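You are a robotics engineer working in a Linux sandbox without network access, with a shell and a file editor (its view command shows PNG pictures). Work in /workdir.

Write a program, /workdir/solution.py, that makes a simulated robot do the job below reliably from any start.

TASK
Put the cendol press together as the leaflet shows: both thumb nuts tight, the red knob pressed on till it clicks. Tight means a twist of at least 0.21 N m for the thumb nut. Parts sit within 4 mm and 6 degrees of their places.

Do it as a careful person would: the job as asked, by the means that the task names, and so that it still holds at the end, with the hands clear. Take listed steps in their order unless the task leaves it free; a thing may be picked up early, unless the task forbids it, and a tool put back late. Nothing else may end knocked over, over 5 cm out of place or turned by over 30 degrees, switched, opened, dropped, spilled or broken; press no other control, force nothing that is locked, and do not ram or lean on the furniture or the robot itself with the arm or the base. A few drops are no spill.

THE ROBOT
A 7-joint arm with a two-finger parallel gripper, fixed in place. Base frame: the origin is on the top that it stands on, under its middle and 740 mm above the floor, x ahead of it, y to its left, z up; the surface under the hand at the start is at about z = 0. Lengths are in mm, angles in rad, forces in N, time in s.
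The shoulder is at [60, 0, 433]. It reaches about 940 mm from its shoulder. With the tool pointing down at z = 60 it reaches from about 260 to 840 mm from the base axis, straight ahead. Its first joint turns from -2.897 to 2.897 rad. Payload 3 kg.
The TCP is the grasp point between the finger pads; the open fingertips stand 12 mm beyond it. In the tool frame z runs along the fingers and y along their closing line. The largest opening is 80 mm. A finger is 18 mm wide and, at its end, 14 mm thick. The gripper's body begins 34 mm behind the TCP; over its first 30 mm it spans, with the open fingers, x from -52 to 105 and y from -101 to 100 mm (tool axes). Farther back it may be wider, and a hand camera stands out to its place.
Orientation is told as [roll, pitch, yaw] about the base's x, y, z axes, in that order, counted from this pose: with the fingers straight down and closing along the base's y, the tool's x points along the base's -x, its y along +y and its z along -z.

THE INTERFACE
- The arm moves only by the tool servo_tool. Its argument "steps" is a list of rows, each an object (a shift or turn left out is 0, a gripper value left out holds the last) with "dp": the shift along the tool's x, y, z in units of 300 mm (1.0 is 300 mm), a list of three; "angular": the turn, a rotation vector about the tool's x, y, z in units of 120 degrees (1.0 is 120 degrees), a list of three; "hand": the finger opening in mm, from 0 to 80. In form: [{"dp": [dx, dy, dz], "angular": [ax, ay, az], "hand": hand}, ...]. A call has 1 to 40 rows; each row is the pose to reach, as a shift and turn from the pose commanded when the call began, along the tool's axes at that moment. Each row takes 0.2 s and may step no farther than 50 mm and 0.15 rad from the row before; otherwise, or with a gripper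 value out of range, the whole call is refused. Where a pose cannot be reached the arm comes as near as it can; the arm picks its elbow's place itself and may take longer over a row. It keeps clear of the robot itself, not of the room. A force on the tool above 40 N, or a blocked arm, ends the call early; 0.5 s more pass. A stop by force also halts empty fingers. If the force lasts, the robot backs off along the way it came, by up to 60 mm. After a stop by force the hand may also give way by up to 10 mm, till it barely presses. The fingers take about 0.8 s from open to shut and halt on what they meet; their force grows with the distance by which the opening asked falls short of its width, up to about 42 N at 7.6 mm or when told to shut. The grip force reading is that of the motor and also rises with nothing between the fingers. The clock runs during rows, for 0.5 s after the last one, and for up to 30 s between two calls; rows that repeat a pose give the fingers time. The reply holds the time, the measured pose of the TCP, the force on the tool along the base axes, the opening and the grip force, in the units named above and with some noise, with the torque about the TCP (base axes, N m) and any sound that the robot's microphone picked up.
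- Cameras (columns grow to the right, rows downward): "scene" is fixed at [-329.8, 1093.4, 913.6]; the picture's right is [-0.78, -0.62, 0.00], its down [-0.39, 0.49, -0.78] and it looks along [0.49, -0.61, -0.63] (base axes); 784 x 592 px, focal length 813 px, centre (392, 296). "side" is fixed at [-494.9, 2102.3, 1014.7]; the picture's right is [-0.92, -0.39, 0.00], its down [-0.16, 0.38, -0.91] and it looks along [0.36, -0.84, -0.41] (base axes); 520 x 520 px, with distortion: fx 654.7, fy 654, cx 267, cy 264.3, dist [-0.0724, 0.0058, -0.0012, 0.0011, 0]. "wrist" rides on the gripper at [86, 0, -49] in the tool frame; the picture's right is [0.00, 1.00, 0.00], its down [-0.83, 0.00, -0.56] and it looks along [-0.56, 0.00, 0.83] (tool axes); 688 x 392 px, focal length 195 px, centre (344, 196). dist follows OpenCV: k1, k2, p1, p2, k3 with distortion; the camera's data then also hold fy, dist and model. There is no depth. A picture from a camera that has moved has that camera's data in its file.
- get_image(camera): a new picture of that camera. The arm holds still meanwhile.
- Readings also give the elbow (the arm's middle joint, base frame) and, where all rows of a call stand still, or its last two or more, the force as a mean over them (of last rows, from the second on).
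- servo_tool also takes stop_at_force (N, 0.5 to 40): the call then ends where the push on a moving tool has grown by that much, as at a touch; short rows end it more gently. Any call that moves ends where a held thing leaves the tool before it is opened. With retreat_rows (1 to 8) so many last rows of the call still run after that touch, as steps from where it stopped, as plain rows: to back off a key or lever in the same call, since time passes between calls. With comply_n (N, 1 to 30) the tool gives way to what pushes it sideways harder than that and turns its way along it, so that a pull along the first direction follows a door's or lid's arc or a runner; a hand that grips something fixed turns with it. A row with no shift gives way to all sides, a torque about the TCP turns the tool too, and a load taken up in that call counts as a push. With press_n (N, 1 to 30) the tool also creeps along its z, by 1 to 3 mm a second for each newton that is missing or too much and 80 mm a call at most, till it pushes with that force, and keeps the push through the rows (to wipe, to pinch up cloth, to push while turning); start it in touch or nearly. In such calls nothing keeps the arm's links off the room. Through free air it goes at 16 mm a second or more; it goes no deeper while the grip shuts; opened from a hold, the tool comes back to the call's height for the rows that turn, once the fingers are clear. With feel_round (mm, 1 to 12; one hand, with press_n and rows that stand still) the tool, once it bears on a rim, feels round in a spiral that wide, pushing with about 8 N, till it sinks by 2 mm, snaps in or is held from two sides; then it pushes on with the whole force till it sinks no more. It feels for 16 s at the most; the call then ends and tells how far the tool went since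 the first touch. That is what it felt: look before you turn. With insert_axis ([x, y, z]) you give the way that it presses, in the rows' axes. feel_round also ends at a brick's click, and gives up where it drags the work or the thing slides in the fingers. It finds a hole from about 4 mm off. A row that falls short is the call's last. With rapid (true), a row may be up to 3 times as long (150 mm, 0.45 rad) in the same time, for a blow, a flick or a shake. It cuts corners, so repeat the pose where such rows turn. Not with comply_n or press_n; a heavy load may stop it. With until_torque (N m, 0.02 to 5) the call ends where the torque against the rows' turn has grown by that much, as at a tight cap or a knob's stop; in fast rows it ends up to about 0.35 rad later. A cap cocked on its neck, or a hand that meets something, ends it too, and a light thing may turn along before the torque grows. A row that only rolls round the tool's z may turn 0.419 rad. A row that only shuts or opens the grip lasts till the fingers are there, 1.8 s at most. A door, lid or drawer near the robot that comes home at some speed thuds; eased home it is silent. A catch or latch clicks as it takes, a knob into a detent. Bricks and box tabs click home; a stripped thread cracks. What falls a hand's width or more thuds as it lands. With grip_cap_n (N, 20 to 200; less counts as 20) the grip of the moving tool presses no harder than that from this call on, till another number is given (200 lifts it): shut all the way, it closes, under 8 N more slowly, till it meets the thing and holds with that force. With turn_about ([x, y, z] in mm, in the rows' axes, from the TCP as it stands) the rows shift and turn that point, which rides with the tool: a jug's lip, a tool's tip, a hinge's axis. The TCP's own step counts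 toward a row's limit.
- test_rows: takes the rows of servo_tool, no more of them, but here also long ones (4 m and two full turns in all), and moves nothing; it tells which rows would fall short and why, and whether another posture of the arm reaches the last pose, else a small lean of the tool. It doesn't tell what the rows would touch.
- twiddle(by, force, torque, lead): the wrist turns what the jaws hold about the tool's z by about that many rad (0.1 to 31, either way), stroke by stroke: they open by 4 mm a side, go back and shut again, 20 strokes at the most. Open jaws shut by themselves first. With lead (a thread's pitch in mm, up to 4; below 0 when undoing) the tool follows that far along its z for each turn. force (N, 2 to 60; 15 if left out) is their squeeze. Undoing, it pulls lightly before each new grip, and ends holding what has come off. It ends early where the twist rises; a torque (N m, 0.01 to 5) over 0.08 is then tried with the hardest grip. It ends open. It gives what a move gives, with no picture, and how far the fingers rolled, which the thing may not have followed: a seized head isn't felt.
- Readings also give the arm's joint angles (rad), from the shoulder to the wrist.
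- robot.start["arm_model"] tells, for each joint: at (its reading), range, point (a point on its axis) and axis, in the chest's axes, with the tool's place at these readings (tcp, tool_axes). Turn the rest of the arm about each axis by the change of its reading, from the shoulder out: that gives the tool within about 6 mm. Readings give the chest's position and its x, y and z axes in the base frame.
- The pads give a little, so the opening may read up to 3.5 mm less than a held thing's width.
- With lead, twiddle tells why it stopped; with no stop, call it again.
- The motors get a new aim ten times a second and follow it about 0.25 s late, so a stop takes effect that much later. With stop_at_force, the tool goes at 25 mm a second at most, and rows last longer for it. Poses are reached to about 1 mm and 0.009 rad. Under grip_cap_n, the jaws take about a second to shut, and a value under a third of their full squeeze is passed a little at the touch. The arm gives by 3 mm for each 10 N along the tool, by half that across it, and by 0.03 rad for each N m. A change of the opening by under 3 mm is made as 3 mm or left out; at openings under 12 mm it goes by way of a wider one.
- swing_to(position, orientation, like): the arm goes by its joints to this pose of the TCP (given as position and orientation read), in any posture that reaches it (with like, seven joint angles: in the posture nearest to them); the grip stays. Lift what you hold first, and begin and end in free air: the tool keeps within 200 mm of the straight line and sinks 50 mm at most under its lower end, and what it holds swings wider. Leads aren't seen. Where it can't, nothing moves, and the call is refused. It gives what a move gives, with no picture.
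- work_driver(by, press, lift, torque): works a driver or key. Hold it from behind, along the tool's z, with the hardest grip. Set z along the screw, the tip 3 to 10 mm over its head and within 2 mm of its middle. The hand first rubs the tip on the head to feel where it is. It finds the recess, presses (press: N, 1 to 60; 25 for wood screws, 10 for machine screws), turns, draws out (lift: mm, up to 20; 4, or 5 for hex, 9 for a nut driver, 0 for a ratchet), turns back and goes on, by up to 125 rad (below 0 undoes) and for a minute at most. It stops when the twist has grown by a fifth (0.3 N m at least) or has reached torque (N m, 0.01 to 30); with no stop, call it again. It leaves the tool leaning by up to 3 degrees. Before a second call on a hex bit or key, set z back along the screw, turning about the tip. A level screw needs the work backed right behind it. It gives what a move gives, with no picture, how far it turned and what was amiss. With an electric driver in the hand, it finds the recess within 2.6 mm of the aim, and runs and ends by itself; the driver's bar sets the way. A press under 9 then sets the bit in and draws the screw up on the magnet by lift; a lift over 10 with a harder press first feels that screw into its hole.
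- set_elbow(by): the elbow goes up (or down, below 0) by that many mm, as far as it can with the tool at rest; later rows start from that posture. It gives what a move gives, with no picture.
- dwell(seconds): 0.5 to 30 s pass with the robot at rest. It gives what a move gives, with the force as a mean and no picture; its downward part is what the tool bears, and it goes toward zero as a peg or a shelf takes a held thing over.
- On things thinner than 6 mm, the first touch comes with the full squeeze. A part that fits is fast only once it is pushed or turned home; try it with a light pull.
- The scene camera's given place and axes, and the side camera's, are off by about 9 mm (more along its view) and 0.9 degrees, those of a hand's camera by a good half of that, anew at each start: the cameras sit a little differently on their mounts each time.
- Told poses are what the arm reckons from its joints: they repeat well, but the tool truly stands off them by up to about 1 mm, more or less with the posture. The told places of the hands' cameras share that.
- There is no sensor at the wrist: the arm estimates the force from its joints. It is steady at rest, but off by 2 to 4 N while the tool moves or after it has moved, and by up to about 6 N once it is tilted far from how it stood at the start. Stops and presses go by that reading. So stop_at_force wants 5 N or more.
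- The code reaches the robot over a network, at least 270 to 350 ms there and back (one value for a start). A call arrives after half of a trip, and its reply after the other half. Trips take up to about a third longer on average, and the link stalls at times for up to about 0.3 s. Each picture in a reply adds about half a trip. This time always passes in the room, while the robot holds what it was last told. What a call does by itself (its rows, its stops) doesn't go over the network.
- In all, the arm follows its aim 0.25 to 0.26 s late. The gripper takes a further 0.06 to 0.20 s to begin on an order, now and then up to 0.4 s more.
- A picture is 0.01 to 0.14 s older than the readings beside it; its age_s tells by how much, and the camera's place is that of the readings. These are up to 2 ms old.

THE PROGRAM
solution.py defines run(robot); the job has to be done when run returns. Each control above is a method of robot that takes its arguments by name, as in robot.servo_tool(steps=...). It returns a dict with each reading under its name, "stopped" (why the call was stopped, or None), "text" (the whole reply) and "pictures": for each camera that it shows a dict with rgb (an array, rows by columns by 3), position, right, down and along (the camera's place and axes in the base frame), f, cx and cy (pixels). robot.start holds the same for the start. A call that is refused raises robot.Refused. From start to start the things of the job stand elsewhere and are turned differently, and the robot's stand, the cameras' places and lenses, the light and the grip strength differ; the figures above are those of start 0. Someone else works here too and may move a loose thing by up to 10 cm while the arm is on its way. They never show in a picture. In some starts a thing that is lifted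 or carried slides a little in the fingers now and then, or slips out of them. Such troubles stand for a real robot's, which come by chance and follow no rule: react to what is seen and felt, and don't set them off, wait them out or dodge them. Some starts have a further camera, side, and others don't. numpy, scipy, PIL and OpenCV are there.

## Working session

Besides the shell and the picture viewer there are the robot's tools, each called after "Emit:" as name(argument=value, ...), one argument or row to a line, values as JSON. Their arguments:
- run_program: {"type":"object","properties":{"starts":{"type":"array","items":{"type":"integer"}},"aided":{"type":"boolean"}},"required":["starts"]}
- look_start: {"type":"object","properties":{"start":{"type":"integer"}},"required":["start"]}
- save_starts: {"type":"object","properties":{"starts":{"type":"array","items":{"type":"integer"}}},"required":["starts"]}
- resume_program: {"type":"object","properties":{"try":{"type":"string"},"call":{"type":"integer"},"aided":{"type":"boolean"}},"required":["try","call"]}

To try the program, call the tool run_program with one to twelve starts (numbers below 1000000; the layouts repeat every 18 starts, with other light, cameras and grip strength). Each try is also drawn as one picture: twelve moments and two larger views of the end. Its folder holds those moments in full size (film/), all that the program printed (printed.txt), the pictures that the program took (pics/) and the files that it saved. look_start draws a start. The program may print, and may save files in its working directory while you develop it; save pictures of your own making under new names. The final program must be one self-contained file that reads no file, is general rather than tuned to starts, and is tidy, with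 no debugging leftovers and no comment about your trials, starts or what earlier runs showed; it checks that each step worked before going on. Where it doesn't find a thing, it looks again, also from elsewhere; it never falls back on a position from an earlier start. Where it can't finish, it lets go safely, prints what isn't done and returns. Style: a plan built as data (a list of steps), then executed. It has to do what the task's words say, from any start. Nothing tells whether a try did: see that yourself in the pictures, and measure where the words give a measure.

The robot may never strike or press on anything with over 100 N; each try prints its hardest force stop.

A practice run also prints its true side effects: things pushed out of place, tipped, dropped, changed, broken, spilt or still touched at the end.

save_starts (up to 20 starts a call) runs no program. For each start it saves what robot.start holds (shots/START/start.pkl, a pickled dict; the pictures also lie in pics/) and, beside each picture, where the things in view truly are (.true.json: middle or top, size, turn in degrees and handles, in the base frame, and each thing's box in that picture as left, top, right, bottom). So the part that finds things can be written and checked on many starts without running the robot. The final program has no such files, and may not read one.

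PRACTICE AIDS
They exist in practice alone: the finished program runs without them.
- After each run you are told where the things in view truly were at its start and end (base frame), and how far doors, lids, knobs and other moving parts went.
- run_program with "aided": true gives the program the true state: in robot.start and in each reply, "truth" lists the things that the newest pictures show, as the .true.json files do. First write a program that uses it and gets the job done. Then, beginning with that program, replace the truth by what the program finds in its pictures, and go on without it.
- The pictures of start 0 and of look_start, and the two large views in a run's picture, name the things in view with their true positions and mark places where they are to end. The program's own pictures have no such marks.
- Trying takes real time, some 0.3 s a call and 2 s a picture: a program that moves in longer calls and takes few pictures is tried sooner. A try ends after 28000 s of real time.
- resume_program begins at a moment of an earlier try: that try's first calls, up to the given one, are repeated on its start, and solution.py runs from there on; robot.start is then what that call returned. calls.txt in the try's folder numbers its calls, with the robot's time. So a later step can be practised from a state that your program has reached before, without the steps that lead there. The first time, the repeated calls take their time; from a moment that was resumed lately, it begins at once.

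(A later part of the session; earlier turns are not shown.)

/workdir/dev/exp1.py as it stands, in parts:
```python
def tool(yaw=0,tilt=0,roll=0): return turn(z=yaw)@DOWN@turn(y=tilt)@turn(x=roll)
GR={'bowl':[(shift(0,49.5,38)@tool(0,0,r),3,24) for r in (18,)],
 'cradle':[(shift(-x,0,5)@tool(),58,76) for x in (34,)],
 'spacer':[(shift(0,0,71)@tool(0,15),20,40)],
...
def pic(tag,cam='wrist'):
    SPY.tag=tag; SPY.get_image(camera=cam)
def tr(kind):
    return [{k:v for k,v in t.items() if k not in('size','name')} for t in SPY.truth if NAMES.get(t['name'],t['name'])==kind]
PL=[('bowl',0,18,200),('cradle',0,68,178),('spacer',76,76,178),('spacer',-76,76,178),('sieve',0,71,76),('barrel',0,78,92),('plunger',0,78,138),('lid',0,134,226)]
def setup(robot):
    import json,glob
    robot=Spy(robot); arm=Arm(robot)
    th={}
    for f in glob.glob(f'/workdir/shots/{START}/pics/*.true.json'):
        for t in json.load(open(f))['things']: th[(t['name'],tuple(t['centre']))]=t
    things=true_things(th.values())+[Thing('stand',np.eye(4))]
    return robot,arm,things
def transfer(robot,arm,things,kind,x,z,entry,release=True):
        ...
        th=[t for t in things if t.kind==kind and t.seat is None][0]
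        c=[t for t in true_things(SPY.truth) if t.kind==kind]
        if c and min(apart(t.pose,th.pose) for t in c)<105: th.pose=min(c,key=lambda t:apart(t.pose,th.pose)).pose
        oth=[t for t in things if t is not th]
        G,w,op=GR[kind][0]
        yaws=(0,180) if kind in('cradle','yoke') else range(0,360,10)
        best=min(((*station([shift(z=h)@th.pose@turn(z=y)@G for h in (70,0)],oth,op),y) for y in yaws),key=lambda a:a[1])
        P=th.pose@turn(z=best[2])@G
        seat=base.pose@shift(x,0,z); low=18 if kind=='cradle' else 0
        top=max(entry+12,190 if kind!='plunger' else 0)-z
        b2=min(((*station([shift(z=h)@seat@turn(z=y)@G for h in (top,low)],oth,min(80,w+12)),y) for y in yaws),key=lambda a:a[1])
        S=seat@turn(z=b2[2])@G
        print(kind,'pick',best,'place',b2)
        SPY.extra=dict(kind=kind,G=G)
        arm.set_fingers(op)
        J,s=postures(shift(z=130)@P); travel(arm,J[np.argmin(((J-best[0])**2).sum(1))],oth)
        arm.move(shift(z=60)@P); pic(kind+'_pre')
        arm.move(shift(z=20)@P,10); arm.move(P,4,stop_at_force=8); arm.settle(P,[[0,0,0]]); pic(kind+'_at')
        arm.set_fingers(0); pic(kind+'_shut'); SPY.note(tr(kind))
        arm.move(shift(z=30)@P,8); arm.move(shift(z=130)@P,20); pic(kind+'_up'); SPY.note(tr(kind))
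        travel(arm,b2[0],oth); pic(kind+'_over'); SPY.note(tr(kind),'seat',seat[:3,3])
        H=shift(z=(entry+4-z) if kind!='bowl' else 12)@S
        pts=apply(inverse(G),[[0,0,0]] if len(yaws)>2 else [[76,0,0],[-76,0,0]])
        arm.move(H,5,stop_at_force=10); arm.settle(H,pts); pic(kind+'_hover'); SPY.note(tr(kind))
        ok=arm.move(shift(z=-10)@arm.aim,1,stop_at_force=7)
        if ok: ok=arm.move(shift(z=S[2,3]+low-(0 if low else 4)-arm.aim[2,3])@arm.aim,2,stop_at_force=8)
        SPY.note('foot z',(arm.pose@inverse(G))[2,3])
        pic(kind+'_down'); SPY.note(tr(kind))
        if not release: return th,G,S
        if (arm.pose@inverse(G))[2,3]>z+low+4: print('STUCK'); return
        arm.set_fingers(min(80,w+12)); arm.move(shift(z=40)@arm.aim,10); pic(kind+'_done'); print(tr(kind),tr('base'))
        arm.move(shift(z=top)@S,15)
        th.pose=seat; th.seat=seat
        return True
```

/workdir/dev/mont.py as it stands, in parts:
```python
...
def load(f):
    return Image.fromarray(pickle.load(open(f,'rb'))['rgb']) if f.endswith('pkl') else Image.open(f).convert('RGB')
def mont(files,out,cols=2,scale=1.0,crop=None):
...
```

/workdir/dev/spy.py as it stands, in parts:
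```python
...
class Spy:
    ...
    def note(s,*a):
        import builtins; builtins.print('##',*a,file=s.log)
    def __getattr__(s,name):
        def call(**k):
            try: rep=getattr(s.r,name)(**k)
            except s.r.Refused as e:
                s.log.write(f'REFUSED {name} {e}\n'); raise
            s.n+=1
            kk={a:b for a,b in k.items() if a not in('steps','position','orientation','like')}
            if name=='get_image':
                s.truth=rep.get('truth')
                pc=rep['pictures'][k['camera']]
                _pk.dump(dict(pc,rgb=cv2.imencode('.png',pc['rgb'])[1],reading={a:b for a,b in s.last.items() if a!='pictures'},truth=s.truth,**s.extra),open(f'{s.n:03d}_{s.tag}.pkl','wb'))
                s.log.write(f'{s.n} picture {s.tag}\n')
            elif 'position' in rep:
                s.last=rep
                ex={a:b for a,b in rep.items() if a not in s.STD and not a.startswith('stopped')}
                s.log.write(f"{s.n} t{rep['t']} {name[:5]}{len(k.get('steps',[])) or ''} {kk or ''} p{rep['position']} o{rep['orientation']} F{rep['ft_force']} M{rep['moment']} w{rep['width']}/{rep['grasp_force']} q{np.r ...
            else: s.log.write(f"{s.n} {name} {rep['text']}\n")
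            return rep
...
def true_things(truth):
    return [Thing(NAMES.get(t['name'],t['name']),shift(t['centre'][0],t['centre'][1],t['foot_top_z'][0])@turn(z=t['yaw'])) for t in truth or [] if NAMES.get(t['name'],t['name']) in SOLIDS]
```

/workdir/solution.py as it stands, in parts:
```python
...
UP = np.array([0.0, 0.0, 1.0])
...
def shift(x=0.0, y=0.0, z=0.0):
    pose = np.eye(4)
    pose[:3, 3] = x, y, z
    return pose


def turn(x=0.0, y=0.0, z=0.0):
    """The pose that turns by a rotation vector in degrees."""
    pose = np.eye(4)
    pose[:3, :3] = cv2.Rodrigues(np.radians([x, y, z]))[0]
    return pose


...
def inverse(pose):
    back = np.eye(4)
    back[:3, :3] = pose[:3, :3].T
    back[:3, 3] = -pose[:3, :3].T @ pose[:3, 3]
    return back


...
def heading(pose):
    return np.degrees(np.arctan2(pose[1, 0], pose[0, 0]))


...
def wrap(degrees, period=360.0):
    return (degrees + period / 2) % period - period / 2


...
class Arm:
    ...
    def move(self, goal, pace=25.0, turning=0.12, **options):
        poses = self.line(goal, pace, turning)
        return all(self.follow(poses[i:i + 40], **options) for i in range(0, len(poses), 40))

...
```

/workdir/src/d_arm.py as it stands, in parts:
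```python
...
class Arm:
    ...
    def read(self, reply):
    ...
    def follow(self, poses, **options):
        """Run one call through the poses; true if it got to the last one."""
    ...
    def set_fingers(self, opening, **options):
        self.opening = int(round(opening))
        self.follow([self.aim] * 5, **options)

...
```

Emit:
run_program(
  starts=[7],
  aided=true,
)

```text
start 7: the program ran to its end; ended at 69 s after 33 calls; force stops 0; side effects: press cradle is still touched; picture: runs/006_start7/film.png
truly, at the start (base frame, mm): press base middle [437.0, -8.0, 89.0], turned -52.0 degrees; enamel bowl middle [555.0, 100.0, 24.0], turned -95.0 degrees; spacer middle [234.0, -216.0, 41.0], turned 158.0 degrees; spacer middle [271.0, -73.0, 37.0], turned 112.0 degrees; cradle plate middle [193.0, -179.0, 23.0], turned -135.0 degrees; yoke bar middle [141.0, -127.0, 25.0], turned -135.0 degrees; sieve cup middle [600.0, 286.0, 15.0], turned -141.0 degrees; barrel middle [700.0, 161.0, 34.0], turned -141.0 degrees; plunger middle [636.0, 208.0, 78.0], turned 4.0 degrees; barrel lid middle [536.0, 235.0, 12.0], turned -141.0 degrees; thumb nut middle [281.0, -228.0, 12.0], turned -135.0 degrees; thumb nut middle [242.0, -267.0, 12.0], turned -135.0 degrees; palm knob middle [438.0, 178.0, 20.0], turned 70.0 degrees; cendol press leaflet middle [530.0, -251.0, 133.0], turned -136.0 degrees; ribbed tray middle [209.0, -194.0, 10.0], turned -135.0 degrees; draining tray middle [583.0, 176.0, 7.0], turned -141.0 degrees
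truly, at the end (base frame, mm): press base middle [437.0, -8.0, 89.0], turned -52.0 degrees; enamel bowl middle [555.0, 100.0, 24.0], turned -95.0 degrees; spacer middle [234.0, -216.0, 41.0], turned 158.0 degrees; spacer middle [271.0, -73.0, 37.0], turned 112.0 degrees; cradle plate middle [193.0, -179.0, 42.0], turned -135.0 degrees; yoke bar middle [141.0, -127.0, 25.0], turned -135.0 degrees; sieve cup middle [600.0, 286.0, 15.0], turned -141.0 degrees; barrel middle [700.0, 161.0, 34.0], turned -141.0 degrees; plunger middle [636.0, 208.0, 78.0], turned 4.0 degrees; barrel lid middle [536.0, 235.0, 12.0], turned -141.0 degrees; thumb nut middle [281.0, -228.0, 12.0], turned -135.0 degrees; thumb nut middle [242.0, -267.0, 12.0], turned -135.0 degrees; palm knob middle [438.0, 178.0, 20.0], turned 70.0 degrees; ribbed tray middle [209.0, -194.0, 10.0], turned -135.0 degrees; cendol press leaflet middle [530.0, -251.0, 133.0], turned -136.0 degrees
(array([-0.68,  0.42, -0.01,  2.72,  2.48,  0.  ,  0.23]), np.float64(4.151109697282882), 300)
[{'centre': [193.0, -179.0, 23.0], 'yaw': -135.0, 'tilt': 0, 'foot_top_z': [19.0, 27.0]}]
[{'centre': [193.0, -179.0, 23.0], 'yaw': -135.0, 'tilt': 0, 'foot_top_z': [19.0, 27.0]}]
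[{'centre': [193.0, -179.0, 52.0], 'yaw': -135.0, 'tilt': 0, 'foot_top_z': [48.0, 56.0]}]
[{'centre': [193.0, -179.0, 142.0], 'yaw': -135.0, 'tilt': 0, 'foot_top_z': [138.0, 146.0]}]
[{'centre': [193.0, -179.0, 142.0], 'yaw': -135.0, 'tilt': 0, 'foot_top_z': [138.0, 146.0]}]
[{'centre': [194.0, -179.0, 143.0], 'yaw': -135.0, 'tilt': 0, 'foot_top_z': [138.0, 147.0]}]
[{'centre': [193.0, -179.0, 23.0], 'yaw': -135.0, 'tilt': 0, 'foot_top_z': [19.0, 27.0]}]
[{'centre': [193.0, -179.0, 42.0], 'yaw': -135.0, 'tilt': 1, 'foot_top_z': [37.0, 47.0]}]
```

```bash
cd /workdir && cat runs/006_start7/log.txt | cut -c1-260; cat dev/mont.py
```

```text
>> (array([-0.68,  0.42, -0.01,  2.72,  2.48,  0.  ,  0.23]), np.float64(4.151109697282882), 300)
1 t2.5 servo5  p[452.9,-136.2,256.6] o[0.0,0.0,0.0] F[-0.2,0.1,0.0] M[0.03,-0.02,0.02] w4.6/0.1 q[-0.32,-0.06,-0.02,2.68,-0.0,0.53,-0.33]  {'mean force': [-0.14,0.1,0.04]}
2 t3.8 swing  p[452.0,-136.1,329.6] o[0.0,0.0,0.0] F[-0.3,-0.9,0.0] M[0.25,0.06,-0.14] w4.6/0.2 q[-0.36,-0.25,0.03,2.63,0.01,0.76,-0.34]  
3 t6.4 swing  p[387.3,-228.6,361.7] o[0.059,0.012,-1.692] F[0.1,-0.2,-0.3] M[0.08,0.26,-0.07] w4.6/0.0 q[-1.09,-0.42,0.48,2.66,0.31,0.83,0.84]  
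4 t9.0 swing  p[286.2,-304.9,330.3] o[0.0,-0.002,2.878] F[0.5,0.4,0.4] M[0.1,0.34,-0.06] w4.6/0.0 q[-1.86,-0.59,0.97,2.7,0.62,0.91,2.01]  
5 t11.4 swing  p[324.4,-341.8,287.2] o[0.148,0.609,3.0] F[-0.3,1.7,-1.2] M[-0.01,0.08,-0.02] w4.6/0.0 q[-1.46,-0.17,0.62,2.72,1.66,0.34,0.95]  
6 t13.8 swing  p[192.8,-178.5,156.5] o[0.0,-0.005,2.882] F[-0.4,-0.9,0.3] M[0.19,-0.07,-0.03] w4.6/0.2 q[-1.27,0.23,0.53,2.76,2.55,-0.22,0.09]  
## swing err [-0.09  0.    0.14  0.02 -0.15 -0.01  0.19]
7 picture a
>> [{'centre': [193.0, -179.0, 23.0], 'yaw': -135.0, 'tilt': 0, 'foot_top_z': [19.0, 27.0]}]
8 t17.1 servo10  p[192.8,-179.5,56.3] o[-0.002,-0.003,2.882] F[-1.0,-0.9,0.8] M[0.14,0.11,0.09] w4.6/0.1 q[-0.57,0.58,-0.11,2.66,2.54,0.11,0.2]  
9 t18.1 servo1  p[193.0,-178.4,56.1] o[-0.002,-0.003,2.882] F[-0.3,-0.6,0.3] M[0.12,0.09,0.02] w4.6/0.2 q[-0.56,0.58,-0.11,2.66,2.54,0.11,0.2]  
10 t19.1 servo1  p[192.9,-178.4,56.1] o[-0.002,-0.003,2.882] F[-0.3,-0.5,0.3] M[0.12,0.08,0.04] w4.6/0.1 q[-0.56,0.58,-0.11,2.66,2.54,0.11,0.2]  
11 t20.2 servo1  p[192.8,-179.4,56.0] o[-0.002,-0.003,2.882] F[-0.5,0.3,0.4] M[-0.07,0.14,-0.03] w4.6/0.2 q[-0.57,0.58,-0.11,2.66,2.54,0.11,0.2]  
12 t21.2 servo1  p[192.8,-179.4,56.0] o[-0.002,-0.003,2.882] F[-0.5,0.3,0.4] M[-0.06,0.12,-0.06] w4.6/0.1 q[-0.57,0.58,-0.11,2.66,2.54,0.11,0.2]  
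13 t22.2 servo1  p[194.0,-178.8,56.0] o[-0.002,-0.003,2.882] F[-0.2,-0.2,-0.2] M[-0.02,0.15,-0.07] w4.6/0.0 q[-0.56,0.58,-0.11,2.66,2.54,0.11,0.2]  
14 t23.2 servo1  p[192.9,-178.7,56.0] o[-0.002,-0.003,2.882] F[-0.5,-0.6,-0.4] M[0.03,0.05,0.1] w4.6/0.0 q[-0.56,0.58,-0.11,2.66,2.54,0.11,0.2]  
15 picture pre
16 t26.1 servo8 {'stop_at_force': 8} p[192.8,-179.1,26.1] o[-0.002,-0.003,2.882] F[-0.7,-0.5,0.5] M[0.11,0.02,-0.11] w4.6/0.1 q[-0.52,0.7,-0.15,2.6,2.57,0.18,0.19]  
17 picture at
18 t33.2 servo5  p[192.9,-179.1,26.2] o[-0.002,-0.003,2.882] F[-0.5,-0.9,2.4] M[0.33,-0.02,-0.11] w16.3/0.0 q[-0.52,0.7,-0.15,2.6,2.57,0.18,0.19]  {'mean force': [-0.63,-0.72,0.54]}
19 picture open
>> [{'centre': [193.0, -179.0, 23.0], 'yaw': -135.0, 'tilt': 0, 'foot_top_z': [19.0, 27.0]}]
20 t35.3 servo4  p[192.8,-178.8,54.9] o[-0.002,-0.003,2.882] F[0.8,-0.7,-2.0] M[0.2,0.12,-0.18] w16.4/0.0 q[-0.55,0.59,-0.12,2.66,2.53,0.12,0.21]  
21 picture up
>> [{'centre': [193.0, -179.0, 52.0], 'yaw': -135.0, 'tilt': 0, 'foot_top_z': [48.0, 56.0]}]
22 t37.2 servo3  p[192.5,-179.1,145.9] o[0.002,-0.005,2.883] F[0.4,-1.3,-2.4] M[0.2,0.2,0.03] w16.5/0.1 q[-1.19,0.26,0.5,2.79,2.36,-0.18,0.33]  
23 picture up2
>> [{'centre': [193.0, -179.0, 142.0], 'yaw': -135.0, 'tilt': 0, 'foot_top_z': [138.0, 146.0]}]
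24 t58.5 dwell {'seconds': 20} p[193.1,-179.0,145.1] o[-0.002,-0.003,2.882] F[0.7,-1.1,-1.9] M[0.17,0.11,0.04] w16.8/0.0 q[-1.19,0.26,0.5,2.79,2.37,-0.18,0.33]  {'mean force': [0.66,-1.1,-1.92]}
25 picture up3
>> [{'centre': [193.0, -179.0, 142.0], 'yaw': -135.0, 'tilt': 0, 'foot_top_z': [138.0, 146.0]}]
26 t60.4 servo3  p[193.1,-179.4,145.1] o[0.0,-0.003,2.527] F[-0.1,0.4,-1.2] M[-0.04,0.1,-0.12] w16.8/0.0 q[-1.14,0.26,0.42,2.76,2.5,-0.18,0.52]  
27 t61.9 servo3  p[193.6,-179.1,145.7] o[-0.003,-0.003,2.882] F[-0.3,0.0,-1.9] M[0.13,0.07,0.0] w16.8/0.1 q[-1.21,0.26,0.53,2.79,2.36,-0.18,0.33]  
28 picture up4
>> [{'centre': [194.0, -179.0, 143.0], 'yaw': -135.0, 'tilt': 0, 'foot_top_z': [138.0, 147.0]}]
29 t64.3 servo6  p[193.3,-179.3,35.1] o[-0.002,-0.004,2.878] F[-0.1,0.0,-1.3] M[-0.02,0.11,0.05] w16.8/0.2 q[-0.51,0.66,-0.15,2.62,2.54,0.16,0.24]  
30 t66.6 servo10 {'stop_at_force': 7} p[193.2,-179.2,26.4] o[-0.002,-0.004,2.878] F[1.0,0.0,-0.1] M[0.08,0.23,0.02] w16.8/0.1 q[-0.49,0.7,-0.16,2.61,2.55,0.18,0.23] stopped in row 7: the force on the tool changed by as much as was asked; the commanded pose now
31 picture down
>> [{'centre': [193.0, -179.0, 23.0], 'yaw': -135.0, 'tilt': 0, 'foot_top_z': [19.0, 27.0]}]
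32 t68.9 servo5  p[192.4,-179.4,45.4] o[-0.001,0.005,2.878] F[-0.9,-0.4,-4.2] M[-0.02,0.0,-0.06] w16.8/0.0 q[-0.51,0.62,-0.15,2.65,2.52,0.16,0.24]  
33 picture up5
>> [{'centre': [193.0, -179.0, 42.0], 'yaw': -135.0, 'tilt': 1, 'foot_top_z': [37.0, 47.0]}]
import sys,pickle,glob,numpy as np
from PIL import Image,ImageDraw
def load(f):
    return Image.fromarray(pickle.load(open(f,'rb'))['rgb']) if f.endswith('pkl') else Image.open(f).convert('RGB')
def mont(files,out,cols=2,scale=1.0,crop=None):
    ims=[]
    for f in files:
        im=load(f)
        if crop: im=im.crop(crop)
        im=im.resize((int(im.width*scale),int(im.height*scale)),Image.BICUBIC)
        ImageDraw.Draw(im).text((3,3),'/'.join(f.split('/')[-2:]),fill=(255,255,0)); ims.append(im)
    w=max(i.width for i in ims);h=max(i.height for i in ims)
    W=Image.new('RGB',(w*cols,h*((len(ims)+cols-1)//cols)))
    for i,im in enumerate(ims): W.paste(im,((i%cols)*w,(i//cols)*h))
    W.save(out)
if __name__=='__main__':
    a=sys.argv[1:]; crop=None
    if a[0].startswith('crop='): crop=tuple(map(int,a.pop(0)[5:].split(',')))
    mont(a[3:],a[0],int(a[1]),float(a[2]),crop)
```

```bash
cd /workdir && python3 - <<'EOF'
s=open('dev/mont.py').read()
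s=s.replace("""    return Image.fromarray(pickle.load(open(f,'rb'))['rgb']) if f.endswith('pkl') else Image.open(f).convert('RGB')""","""    if not f.endswith('pkl'): return Image.open(f).convert('RGB')
    import cv2
    a=pickle.load(open(f,'rb'))['rgb']
    return Image.fromarray(a if a.ndim==3 else cv2.imdecode(a,1))""")
open('dev/mont.py','w').write(s)
s=open('dev/exp1.py').read()
s=s.replace("'cradle':[(shift(-x,0,5)@tool(),58,76) for x in (34,)]","'cradle':[(shift(0,0,7)@tool(40),-8,4)]").replace("for r in (18,)","for r in (13,)")
s=s.replace("low=18 if kind=='cradle' else 0","low=0").replace("arm.set_fingers(0); pic(kind+'_shut')","arm.set_fingers(30 if kind=='cradle' else 0); pic(kind+'_shut')")
open('dev/exp1.py','w').write(s)
s=open('src/d_arm.py').read()
s=s.replace("self.follow([self.aim] * 5, **options)","self.follow([self.aim], **options)")
open('src/d_arm.py','w').write(s)
EOF
cat src/[a-d]_*.py dev/spy.py dev/exp1.py - > solution.py <<'EOF'
START=16
def run(robot):
    robot,arm,things=setup(robot)
    for p in PL:
        if not transfer(robot,arm,things,*p): break
EOF
```

```text
(no output)
```

Emit:
run_program(
  starts=[16],
  aided=true,
)

```text
start 16: the program ran to its end; ended at 101 s after 61 calls; force stops 0; side effects: press cradle is still touched; picture: runs/007_start16/film.png
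truly, at the start (base frame, mm): press base middle [303.0, 274.0, 89.0], turned 169.0 degrees; enamel bowl middle [345.0, 475.0, 24.0], turned -90.0 degrees; spacer middle [360.0, 85.0, 41.0], turned -90.0 degrees; spacer middle [360.0, -65.0, 41.0], turned -90.0 degrees; cradle plate middle [263.0, 10.0, 23.0], turned -90.0 degrees; yoke bar middle [190.0, 10.0, 25.0], turned -90.0 degrees; sieve cup middle [210.0, 617.0, 15.0], turned -90.0 degrees; barrel middle [370.0, 617.0, 34.0], turned -90.0 degrees; plunger middle [290.0, 617.0, 78.0], turned -90.0 degrees; barrel lid middle [186.0, 449.0, 12.0], turned -69.0 degrees; thumb nut middle [360.0, 38.0, 12.0], turned -90.0 degrees; thumb nut middle [360.0, -18.0, 12.0], turned -90.0 degrees; palm knob middle [307.0, 563.0, 20.0], turned -92.0 degrees; draining tray middle [285.0, 535.0, 7.0], turned -90.0 degrees; cendol press leaflet middle [543.0, 352.0, 133.0], turned -90.0 degrees
truly, at the end (base frame, mm): press base middle [303.0, 274.0, 89.0], turned 169.0 degrees; enamel bowl middle [302.0, 274.0, 38.0], turned -173.0 degrees; spacer middle [360.0, 85.0, 41.0], turned -90.0 degrees; spacer middle [360.0, -65.0, 41.0], turned -90.0 degrees; cradle plate middle [304.0, 275.0, 180.0], turned -12.0 degrees; yoke bar middle [190.0, 10.0, 25.0], turned -90.0 degrees; sieve cup middle [210.0, 617.0, 15.0], turned -90.0 degrees; barrel middle [370.0, 617.0, 34.0], turned -90.0 degrees; plunger middle [290.0, 617.0, 78.0], turned -90.0 degrees; barrel lid middle [186.0, 449.0, 12.0], turned -69.0 degrees; thumb nut middle [360.0, 38.0, 12.0], turned -90.0 degrees; thumb nut middle [360.0, -18.0, 12.0], turned -90.0 degrees; palm knob middle [307.0, 563.0, 20.0], turned -93.0 degrees; cendol press leaflet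 middle [543.0, 352.0, 133.0], turned -90.0 degrees; draining tray middle [285.0, 535.0, 7.0], turned -90.0 degrees; ribbed tray middle [285.0, 10.0, 10.0], turned -90.0 degrees
bowl pick (array([ 1.06,  0.62,  0.07,  2.1 , -0.58,  0.51,  0.59]), np.float64(0.5121889445434874), 150) place (array([ 1.23,  0.03, -0.32,  2.53, -0.08,  0.8 ,  1.33]), np.float64(1.0502300360777863), 170)
[{'centre': [302.0, 274.0, 38.0], 'yaw': -173.0, 'tilt': 0, 'foot_top_z': [18.0, 59.0]}] [{'centre': [303.0, 274.0, 89.0], 'yaw': 169.0, 'tilt': 0, 'foot_top_z': [0.0, 178.0]}]
cradle pick (array([-0.27,  0.41,  0.07,  2.77, -2.55,  0.05,  0.06]), np.float64(4.9413809210450665), 180) place (array([ 1.02,  0.02, -0.17,  2.83,  0.01,  0.29, -2.81]), np.float64(1.1284377527540457), 0)
STUCK
```

```bash
cd /workdir && sed -n '/cradle pick/,$p' runs/007_start16/log.txt | cut -c1-230; python3 dev/mont.py v/a.png 2 1 runs/007_start16/*cradle*.pkl
```

```text
>> cradle pick (array([-0.27,  0.41,  0.07,  2.77, -2.55,  0.05,  0.06]), np.float64(4.9413809210450665), 180) place (array([ 1.02,  0.02, -0.17,  2.83,  0.01,  0.29, -2.81]), np.float64(1.1284377527540457), 0)
30 t48.7 servo1  p[319.6,319.3,249.7] o[-0.223,0.005,-0.368] F[1.2,-1.1,-0.2] M[0.16,0.17,0.11] w4.3/0.1 q[1.15,0.03,-0.24,2.54,-0.08,0.8,1.33]  {'mean force': [1.2,-1.09,-0.29]}
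31 t50.0 swing  p[319.1,320.2,330.1] o[-0.222,0.005,-0.368] F[0.3,-1.2,-0.2] M[0.2,0.15,0.02] w4.3/0.1 q[1.13,-0.15,-0.22,2.48,-0.1,1.02,1.35]  
32 t52.6 swing  p[394.9,224.4,336.8] o[-0.084,0.126,0.499] F[1.0,0.0,0.4] M[-0.05,0.22,0.09] w4.3/0.1 q[0.96,-0.24,-0.34,2.56,-0.18,0.95,0.24]  
33 t55.1 swing  p[434.1,118.4,337.1] o[0.028,0.072,1.382] F[1.7,-0.5,-0.1] M[-0.02,0.28,0.25] w4.3/0.0 q[0.81,-0.34,-0.5,2.64,-0.27,0.88,-0.86]  
34 t57.6 swing  p[439.4,18.3,330.4] o[0.002,-0.002,2.272] F[0.6,-0.9,0.4] M[0.03,0.12,0.1] w4.3/0.1 q[0.66,-0.43,-0.64,2.72,-0.35,0.81,-1.96]  
35 t60.3 swing  p[468.6,14.8,259.3] o[-0.211,0.501,2.149] F[0.5,-3.1,1.1] M[0.34,0.23,0.27] w4.3/0.1 q[0.46,-0.12,-0.5,2.76,-1.55,0.32,-0.78]  
36 t62.9 swing  p[262.7,9.7,156.1] o[0.001,-0.001,2.272] F[0.7,-0.5,-0.5] M[0.19,0.09,0.17] w4.3/0.1 q[0.26,0.2,-0.36,2.8,-2.74,-0.18,0.37]  
## swing err [ 0.01  0.   -0.02  0.    0.02 -0.   -0.03]
37 t64.3 servo3  p[262.9,10.6,85.6] o[0.004,-0.002,2.274] F[1.0,-1.2,0.3] M[0.17,0.04,0.14] w4.3/0.0 q[-0.28,0.46,0.08,2.75,-2.57,0.07,0.09]  
38 picture cradle_pre
39 t66.5 servo4  p[262.6,10.5,46.0] o[0.003,-0.001,2.272] F[0.1,-1.6,1.0] M[0.15,0.07,0.17] w4.3/0.1 q[-0.39,0.62,0.16,2.69,-2.59,0.18,0.07]  
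40 t68.5 servo6 {'stop_at_force': 8} p[262.9,10.3,26.2] o[0.002,-0.001,2.272] F[0.6,-0.9,0.6] M[0.07,0.07,0.23] w4.3/0.0 q[-0.41,0.7,0.18,2.65,-2.62,0.23,0.08]  
41 picture cradle_at
42 t74.9 servo1  p[262.8,10.3,26.3] o[0.002,-0.001,2.272] F[0.9,-1.7,1.8] M[0.24,0.18,0.25] w16.1/0.1 q[-0.41,0.7,0.18,2.65,-2.62,0.23,0.08]  {'mean force': [0.82,-0.92,0.59]}
43 picture cradle_shut
## [{'centre': [263.0, 10.0, 23.0], 'yaw': -91.0, 'tilt': 0, 'foot_top_z': [19.0, 27.0]}]
44 t77.1 servo4  p[263.5,10.1,55.8] o[0.002,-0.001,2.272] F[1.3,-0.8,-3.2] M[0.12,0.18,0.06] w16.4/0.2 q[-0.39,0.58,0.16,2.71,-2.57,0.16,0.05]  
45 t79.2 servo6  p[263.4,10.5,155.8] o[0.0,-0.003,2.272] F[0.7,-1.3,-2.5] M[0.12,0.02,-0.01] w16.4/0.1 q[0.45,0.2,-0.66,2.86,-2.39,-0.18,-0.08]  
46 picture cradle_up
## [{'centre': [263.0, 10.0, 152.0], 'yaw': -91.0, 'tilt': 0, 'foot_top_z': [148.0, 156.0]}]
47 t82.2 swing  p[454.5,-4.1,246.0] o[-0.119,0.431,2.19] F[-0.8,-1.4,-3.2] M[0.13,-0.04,0.13] w16.4/0.0 q[0.49,-0.11,-0.59,2.79,-1.38,0.3,-1.01]  
48 t84.6 swing  p[439.3,20.5,329.1] o[-0.002,-0.002,2.274] F[0.8,-0.1,-1.9] M[0.03,-0.01,-0.08] w16.4/0.0 q[0.67,-0.43,-0.65,2.72,-0.36,0.8,-1.95]  
49 t86.7 swing  p[311.4,284.5,328.9] o[0.002,0.002,-2.634] F[0.1,-2.1,-2.5] M[0.23,0.07,0.14] w16.4/0.0 q[0.95,-0.36,-0.11,2.74,-0.06,0.76,-2.76]  
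50 t88.4 swing  p[303.6,274.1,196.6] o[-0.001,-0.004,-2.637] F[0.1,-0.6,-0.5] M[0.08,0.15,0.26] w16.4/0.1 q[0.97,0.02,-0.13,2.83,0.02,0.3,-2.81]  
## swing err [-0.05  0.    0.04 -0.    0.01  0.   -0.  ]
51 picture cradle_over
## [{'centre': [304.0, 275.0, 193.0], 'yaw': -12.0, 'tilt': 0, 'foot_top_z': [189.0, 198.0]}] seat [303. 274.  68.]
52 t90.1 servo2 {'stop_at_force': 10} p[303.3,273.7,188.4] o[0.0,-0.004,-2.637] F[1.2,-0.7,-0.8] M[0.12,0.18,0.23] w16.4/0.0 q[0.97,0.05,-0.12,2.82,0.03,0.27,-2.82]  
53 t91.2 servo1  p[302.5,274.6,189.0] o[0.0,-0.004,-2.637] F[1.6,-1.1,-2.0] M[0.14,0.16,0.15] w16.4/0.2 q[0.97,0.05,-0.12,2.83,0.03,0.27,-2.82]  
54 t92.2 servo1  p[303.0,273.7,188.2] o[0.0,-0.005,-2.637] F[1.4,-1.3,-1.7] M[0.11,0.11,0.16] w16.4/0.0 q[0.97,0.05,-0.12,2.83,0.03,0.27,-2.82]  
55 t93.3 servo1  p[303.2,273.8,189.4] o[0.0,-0.004,-2.637] F[1.2,-1.8,-2.1] M[0.2,0.06,0.1] w16.4/0.1 q[0.97,0.05,-0.12,2.83,0.03,0.27,-2.82]  
56 t94.3 servo1  p[303.2,273.8,189.3] o[0.0,-0.004,-2.637] F[1.2,-1.8,-2.0] M[0.21,0.08,0.11] w16.4/0.0 q[0.97,0.05,-0.12,2.83,0.03,0.27,-2.82]  
57 t95.4 servo1  p[302.6,274.5,188.8] o[0.0,-0.004,-2.628] F[1.6,-2.2,-1.6] M[0.26,0.1,0.14] w16.4/0.0 q[0.97,0.05,-0.12,2.82,0.03,0.27,-2.83]  
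58 t96.4 servo1  p[303.5,273.9,189.3] o[0.0,-0.003,-2.639] F[1.6,-1.8,-1.2] M[0.22,0.13,0.11] w16.4/0.1 q[0.97,0.05,-0.12,2.83,0.03,0.27,-2.82]  
59 picture cradle_hover
## [{'centre': [304.0, 274.0, 186.0], 'yaw': -12.0, 'tilt': 0, 'foot_top_z': [182.0, 190.0]}]
60 t99.9 servo11 {'stop_at_force': 7} p[303.0,274.0,183.3] o[-0.003,-0.01,-2.634] F[-0.6,-0.3,0.8] M[-0.01,0.08,0.2] w16.4/0.2 q[0.96,0.07,-0.11,2.82,0.06,0.26,-2.85] stopped in row 11: the force on the tool changed by as much as 
## foot z 176.30038149548474
61 picture cradle_down
## [{'centre': [304.0, 275.0, 180.0], 'yaw': -12.0, 'tilt': 1, 'foot_top_z': [174.0, 186.0]}]
>> STUCK
```

View /workdir/v/a.png

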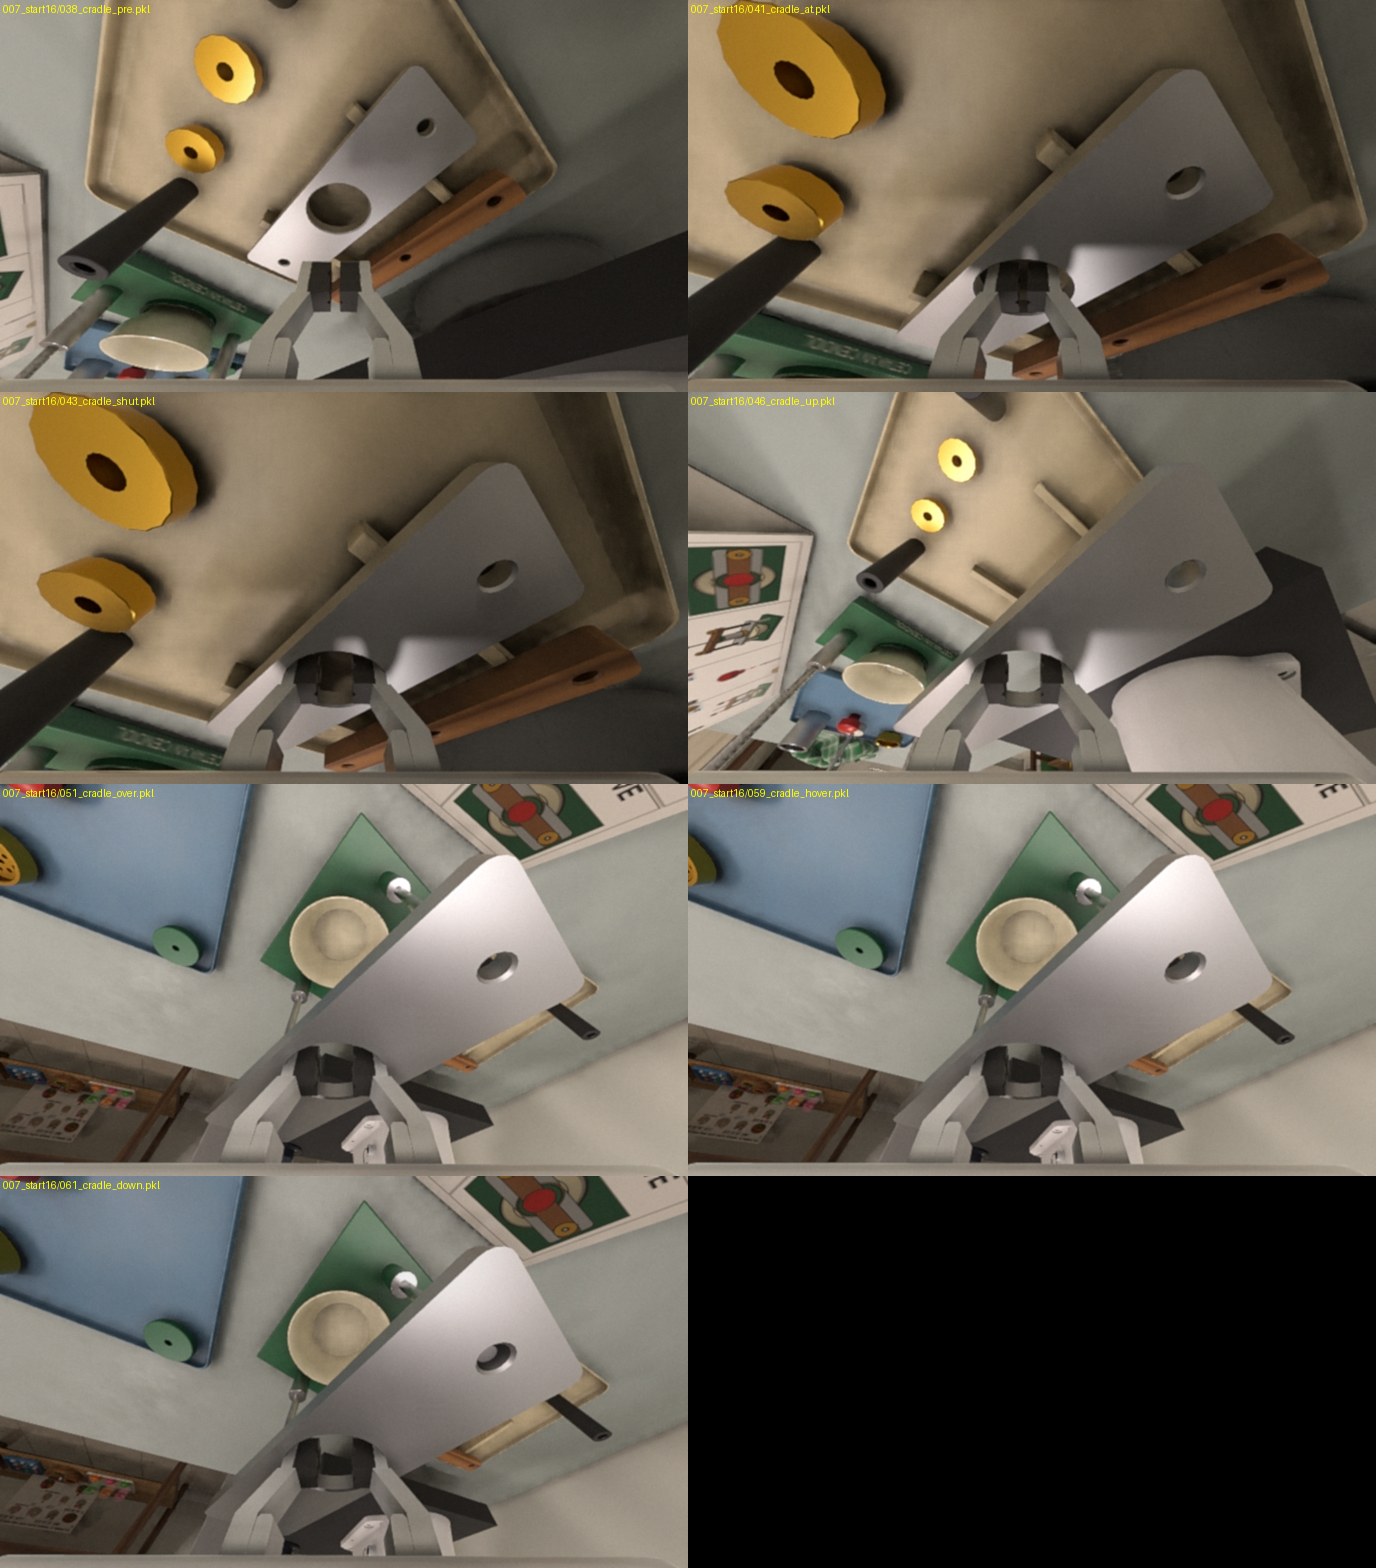

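```bash
cd /workdir && python3 - <<'EOF'
s=open('dev/exp1.py').read()
s=s.replace("""        ok=arm.move(shift(z=-10)@arm.aim,1,stop_at_force=7)
""","""        A=arm.aim; ok=False
        if kind in('cradle','yoke'):
            t=[t for t in true_things(SPY.truth) if t.kind==kind][0]; e=seat[:3,3]-t.pose[:3,3]; a=wrap(heading(seat)-heading(t.pose),180)
            c=shift(*seat[:3,3]); rng=np.random.default_rng(1)
            for i in range(10):
                r=rng.normal(size=3)*(0.7,0.7,0.5)*(i>0)
                B=c@shift(.7*e[0]+r[0],.7*e[1]+r[1])@turn(z=.7*a+r[2])@inverse(c)@A
                arm.move(shift(z=3)@B,5); ok=arm.move(shift(z=-10)@B,1,stop_at_force=5)
                if ok: break
        else:
            ok=arm.move(shift(z=-10)@arm.aim,1,stop_at_force=7)
            if not ok and (arm.pose@inverse(G))[2,3]>max(z+2,entry-4):
                pic(kind+'_rim'); SPY.note(tr(kind))
                arm.follow([arm.aim]*2,press_n=8,feel_round=4,insert_axis=(arm.aim[:3,:3].T@-UP).tolist()); arm.aim=arm.pose
                SPY.note(arm.reply['text'].replace('\\n',' | ')); ok=True
""")
open('dev/exp1.py','w').write(s)
EOF
cat src/[a-d]_*.py dev/spy.py dev/exp1.py - > solution.py <<'EOF'
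START=16
def run(robot):
    robot,arm,things=setup(robot)
    for p in PL:
        if not transfer(robot,arm,things,*p): break
EOF
```

```text
(no output)
```

Emit:
run_program(
  starts=[16],
  aided=true,
)

```text
start 16: the program ran to its end; ended at 99 s after 57 calls; force stops 0; side effects: press cradle is still touched; picture: runs/008_start16/film.png
truly, at the start (base frame, mm): press base middle [303.0, 274.0, 89.0], turned 169.0 degrees; enamel bowl middle [345.0, 475.0, 24.0], turned -90.0 degrees; spacer middle [360.0, 85.0, 41.0], turned -90.0 degrees; spacer middle [360.0, -65.0, 41.0], turned -90.0 degrees; cradle plate middle [263.0, 10.0, 23.0], turned -90.0 degrees; yoke bar middle [190.0, 10.0, 25.0], turned -90.0 degrees; sieve cup middle [210.0, 617.0, 15.0], turned -90.0 degrees; barrel middle [370.0, 617.0, 34.0], turned -90.0 degrees; plunger middle [290.0, 617.0, 78.0], turned -90.0 degrees; barrel lid middle [186.0, 449.0, 12.0], turned -69.0 degrees; thumb nut middle [360.0, 38.0, 12.0], turned -90.0 degrees; thumb nut middle [360.0, -18.0, 12.0], turned -90.0 degrees; palm knob middle [307.0, 563.0, 20.0], turned -92.0 degrees; draining tray middle [285.0, 535.0, 7.0], turned -90.0 degrees; cendol press leaflet middle [543.0, 352.0, 133.0], turned -90.0 degrees
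truly, at the end (base frame, mm): press base middle [303.0, 274.0, 89.0], turned 169.0 degrees; enamel bowl middle [302.0, 274.0, 38.0], turned -174.0 degrees; spacer middle [360.0, 85.0, 41.0], turned -90.0 degrees; spacer middle [360.0, -65.0, 41.0], turned -90.0 degrees; cradle plate middle [303.0, 274.0, 165.0], turned -11.0 degrees; yoke bar middle [190.0, 10.0, 25.0], turned -90.0 degrees; sieve cup middle [210.0, 617.0, 15.0], turned -90.0 degrees; barrel middle [370.0, 617.0, 34.0], turned -90.0 degrees; plunger middle [290.0, 617.0, 78.0], turned -90.0 degrees; barrel lid middle [186.0, 449.0, 12.0], turned -69.0 degrees; thumb nut middle [360.0, 38.0, 12.0], turned -90.0 degrees; thumb nut middle [360.0, -18.0, 12.0], turned -90.0 degrees; palm knob middle [307.0, 563.0, 20.0], turned -93.0 degrees; cendol press leaflet middle [543.0, 352.0, 133.0], turned -90.0 degrees; draining tray middle [285.0, 535.0, 7.0], turned -90.0 degrees; ribbed tray middle [285.0, 10.0, 10.0], turned -90.0 degrees
bowl pick (array([ 1.06,  0.62,  0.07,  2.1 , -0.58,  0.51,  0.59]), np.float64(0.5121889445434874), 150) place (array([ 1.23,  0.03, -0.32,  2.53, -0.08,  0.8 ,  1.33]), np.float64(1.0502300360777863), 170)
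[{'centre': [302.0, 274.0, 38.0], 'yaw': -174.0, 'tilt': 0, 'foot_top_z': [18.0, 59.0]}] [{'centre': [303.0, 274.0, 89.0], 'yaw': 169.0, 'tilt': 0, 'foot_top_z': [0.0, 178.0]}]
cradle pick (array([-0.27,  0.41,  0.07,  2.77, -2.55,  0.05,  0.06]), np.float64(4.9413809210450665), 180) place (array([ 1.02,  0.02, -0.17,  2.83,  0.01,  0.29, -2.81]), np.float64(1.1284377527540457), 0)
STUCK
```

```bash
cd /workdir && sed -n '/cradle_over/,$p' runs/008_start16/log.txt | cut -c1-300
```

```text
51 picture cradle_over
## [{'centre': [303.0, 274.0, 193.0], 'yaw': -12.0, 'tilt': 0, 'foot_top_z': [189.0, 197.0]}] seat [303. 274.  68.]
52 t90.2 servo2 {'stop_at_force': 10} p[303.0,273.9,188.3] o[-0.002,0.002,-2.637] F[0.9,-0.5,-0.8] M[0.06,0.08,0.21] w16.4/0.1 q[0.97,0.05,-0.12,2.83,0.02,0.26,-2.82]  
53 picture cradle_hover
## [{'centre': [303.0, 274.0, 185.0], 'yaw': -12.0, 'tilt': 0, 'foot_top_z': [181.0, 189.0]}]
54 t91.8 servo1  p[302.8,273.9,191.7] o[-0.002,0.002,-2.628] F[1.7,-0.8,-2.5] M[0.07,0.19,0.14] w16.4/0.0 q[0.97,0.04,-0.12,2.83,0.02,0.27,-2.82]  
55 t95.5 servo14 {'stop_at_force': 5} p[302.9,273.9,178.7] o[-0.002,0.002,-2.626] F[1.0,-2.1,-1.7] M[0.2,0.11,0.28] w16.4/0.1 q[0.96,0.09,-0.11,2.82,0.04,0.23,-2.84]  
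56 t97.9 servo40 {'stop_at_force': 8} p[303.3,273.9,167.6] o[0.002,0.005,-2.628] F[0.8,-0.7,-1.8] M[0.09,0.02,0.17] w16.1/0.0 q[0.96,0.13,-0.1,2.82,0.05,0.19,-2.84] stopped in row 8: the force on the tool changed by as much as was asked; the commanded pose now lies on the row's line,as far along as 
## foot z 160.60010149963804
57 picture cradle_down
## [{'centre': [303.0, 274.0, 164.0], 'yaw': -11.0, 'tilt': 1, 'foot_top_z': [158.0, 171.0]}]
>> STUCK
```

```bash
cd /workdir && python3 - <<'EOF'
s=open('dev/exp1.py').read()
a=s.index("        A=arm.aim; ok=False"); b=s.index("        SPY.note('foot z'")
s=s[:a]+"""        A=arm.aim; c=shift(*seat[:3,3]); rng=np.random.default_rng(1); e=np.zeros(3); a=0
        if kind in('cradle','yoke'):
            t=[t for t in true_things(SPY.truth) if t.kind==kind][0]; e=seat[:3,3]-t.pose[:3,3]; a=wrap(heading(seat)-heading(t.pose),180)
        for i in range(14):
            r=rng.normal(size=3)*(0.7,0.7,0.4)*(i>0)
            B=c@shift(.7*e[0]+r[0],.7*e[1]+r[1])@turn(z=.7*a+r[2])@inverse(c)@A
            B[2,3]=arm.aim[2,3]+(4 if i else 0); arm.move(B,5)
            ok=arm.move(shift(z=max(-26,S[2,3]-4-B[2,3]))@B,1,stop_at_force=5)
            if ok and arm.aim[2,3]>S[2,3]: ok=arm.move(shift(z=S[2,3]-4-arm.aim[2,3])@arm.aim,2,stop_at_force=7)
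            SPY.note('peck',r,(arm.pose@inverse(G))[2,3])
            if (arm.pose@inverse(G))[2,3]<z+2: break
            pic(kind+'_stuck'); SPY.note(tr(kind))
"""+s[b:]
open('dev/exp1.py','w').write(s)
s=open('dev/spy.py').read()
s=s.replace("{rep['stopped'] or ''}","{(rep['stopped'] or '')[:60].replace('the force on the tool changed by as much as','force')}")
open('dev/spy.py','w').write(s)
EOF
cat src/[a-d]_*.py dev/spy.py dev/exp1.py - > solution.py <<'EOF'
START=16
def run(robot):
    robot,arm,things=setup(robot)
    for p in PL:
        if not transfer(robot,arm,things,*p): break
EOF
```

```text
(no output)
```

Emit:
run_program(
  starts=[16],
  aided=true,
)

```text
start 16: the program ran to its end; ended at 605 s after 398 calls; force stops 0; side effects: press plunger is still touched; picture: runs/009_start16/film.png
truly, at the start (base frame, mm): press base middle [303.0, 274.0, 89.0], turned 169.0 degrees; enamel bowl middle [345.0, 475.0, 24.0], turned -90.0 degrees; spacer middle [360.0, 85.0, 41.0], turned -90.0 degrees; spacer middle [360.0, -65.0, 41.0], turned -90.0 degrees; cradle plate middle [263.0, 10.0, 23.0], turned -90.0 degrees; yoke bar middle [190.0, 10.0, 25.0], turned -90.0 degrees; sieve cup middle [210.0, 617.0, 15.0], turned -90.0 degrees; barrel middle [370.0, 617.0, 34.0], turned -90.0 degrees; plunger middle [290.0, 617.0, 78.0], turned -90.0 degrees; barrel lid middle [186.0, 449.0, 12.0], turned -69.0 degrees; thumb nut middle [360.0, 38.0, 12.0], turned -90.0 degrees; thumb nut middle [360.0, -18.0, 12.0], turned -90.0 degrees; palm knob middle [307.0, 563.0, 20.0], turned -92.0 degrees; draining tray middle [285.0, 535.0, 7.0], turned -90.0 degrees; cendol press leaflet middle [543.0, 352.0, 133.0], turned -90.0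 degrees
truly, at the end (base frame, mm): press base middle [303.0, 274.0, 89.0], turned 169.0 degrees; enamel bowl middle [302.0, 275.0, 38.0], turned -173.0 degrees; spacer middle [228.0, 289.0, 115.0], turned -53.0 degrees; spacer middle [377.0, 259.0, 115.0], turned -29.0 degrees; cradle plate middle [302.0, 273.0, 74.0], turned -11.0 degrees; yoke bar middle [190.0, 10.0, 25.0], turned -90.0 degrees; sieve cup middle [302.0, 273.0, 82.0], turned -67.0 degrees; barrel middle [302.0, 273.0, 112.0], turned 90.0 degrees; plunger middle [302.0, 273.0, 156.0], turned -111.0 degrees; barrel lid middle [186.0, 449.0, 12.0], turned -69.0 degrees; thumb nut middle [360.0, 38.0, 12.0], turned -90.0 degrees; thumb nut middle [360.0, -18.0, 12.0], turned -90.0 degrees; palm knob middle [307.0, 563.0, 20.0], turned -92.0 degrees; cendol press leaflet middle [543.0, 352.0, 133.0], turned -90.0 degrees; draining tray middle [285.0, 535.0, 7.0], turned -90.0 degrees; ribbed tray middle [285.0, 10.0, 10.0], turned -90.0 degrees

[{'centre': [302.0, 274.0, 38.0], 'yaw': -173.0, 'tilt': 0, 'foot_top_z': [18.0, 59.0]}] [{'centre': [303.0, 274.0, 89.0], 'yaw': 169.0, 'tilt': 0, 'foot_top_z': [0.0, 178.0]}]
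cradle pick (array([-0.27,  0.41,  0.07,  2.77, -2.55,  0.05,  0.06]), np.float64(4.9413809210450665), 180) place (array([ 1.02,  0.02, -0.17,  2.83,  0.01,  0.29, -2.81]), np.float64(1.1284377527540457), 0)
[{'centre': [303.0, 273.0, 74.0], 'yaw': -11.0, 'tilt': 0, 'foot_top_z': [70.0, 78.0]}] [{'centre': [303.0, 274.0, 89.0], 'yaw': 169.0, 'tilt': 0, 'foot_top_z': [0.0, 178.0]}]
spacer pick (array([ 0.28,  0.16, -0.  ,  2.81, -0.04,  0.44, -0.03]), np.float64(0.42229885949589313), 110) place (array([ 1.08, -0.19, -0.04,  2.75, -0.01,  0.84,  0.02]), np.float64(2.4787089421019073), 250)
[{'centre': [228.0, 289.0, 115.0], 'yaw': -52.0, 'tilt': 0, 'foot_top_z': [78.0, 152.0]}, {'centre': [360.0, -65.0, 41.0], 'yaw': -90.0, 'tilt': 0, 'foot_top_z': [4.0, 78.0]}] [{'centre': [303.0, 273.0, 89.0], 'yaw': 168.0, 'tilt': 0, 'foot_top_z': [0.0, 178.0]}]
spacer pick (array([-0.24,  0.15,  0.03,  2.82, -0.04,  0.43, -0.01]), np.float64(0.42562100144055626), 80) place (array([ 1.21,  0.02, -0.52,  2.5 , -0.04,  0.88, -0.13]), np.float64(2.455042146184006), 240)
[{'centre': [228.0, 289.0, 115.0], 'yaw': -52.0, 'tilt': 0, 'foot_top_z': [78.0, 152.0]}, {'centre': [377.0, 259.0, 115.0], 'yaw': -29.0, 'tilt': 0, 'foot_top_z': [78.0, 152.0]}] [{'centre': [303.0, 274.0, 89.0], 'yaw': 169.0, 'tilt': 0, 'foot_top_z': [0.0, 178.0]}]
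sieve pick (array([ 1.34,  0.8 , -0.  ,  1.82,  0.01,  0.52, -0.94]), np.float64(3.543911014115822), 220) place (array([ 0.84, -0.03,  0.01,  2.83,  0.  ,  0.34, -1.76]), np.float64(4.146137703600213), 340)
[{'centre': [303.0, 274.0, 82.0], 'yaw': -71.0, 'tilt': 0, 'foot_top_z': [71.0, 92.0]}] [{'centre': [303.0, 274.0, 89.0], 'yaw': 169.0, 'tilt': 0, 'foot_top_z': [0.0, 178.0]}]
barrel pick (array([ 1.09,  0.86,  0.01,  1.59, -0.02,  0.69,  0.59]), np.float64(0.36982990342148103), 120) place (array([ 0.82, -0.15,  0.03,  2.83,  0.01,  0.46, -2.81]), np.float64(0.6633207659552656), 40)
[{'centre': [302.0, 273.0, 112.0], 'yaw': 88.0, 'tilt': 0, 'foot_top_z': [82.0, 142.0]}] [{'centre': [303.0, 274.0, 89.0], 'yaw': 169.0, 'tilt': 0, 'foot_top_z': [0.0, 178.0]}]
plunger pick (array([ 1.22,  0.82, -0.  ,  1.38, -0.  ,  1.29, -0.01]), np.float64(0.2973668216843952), 160) place (array([ 0.84, -0.09,  0.01,  2.57, -0.  ,  1.01, -0.01]), np.float64(0.3358403072532689), 240)
STUCK
```

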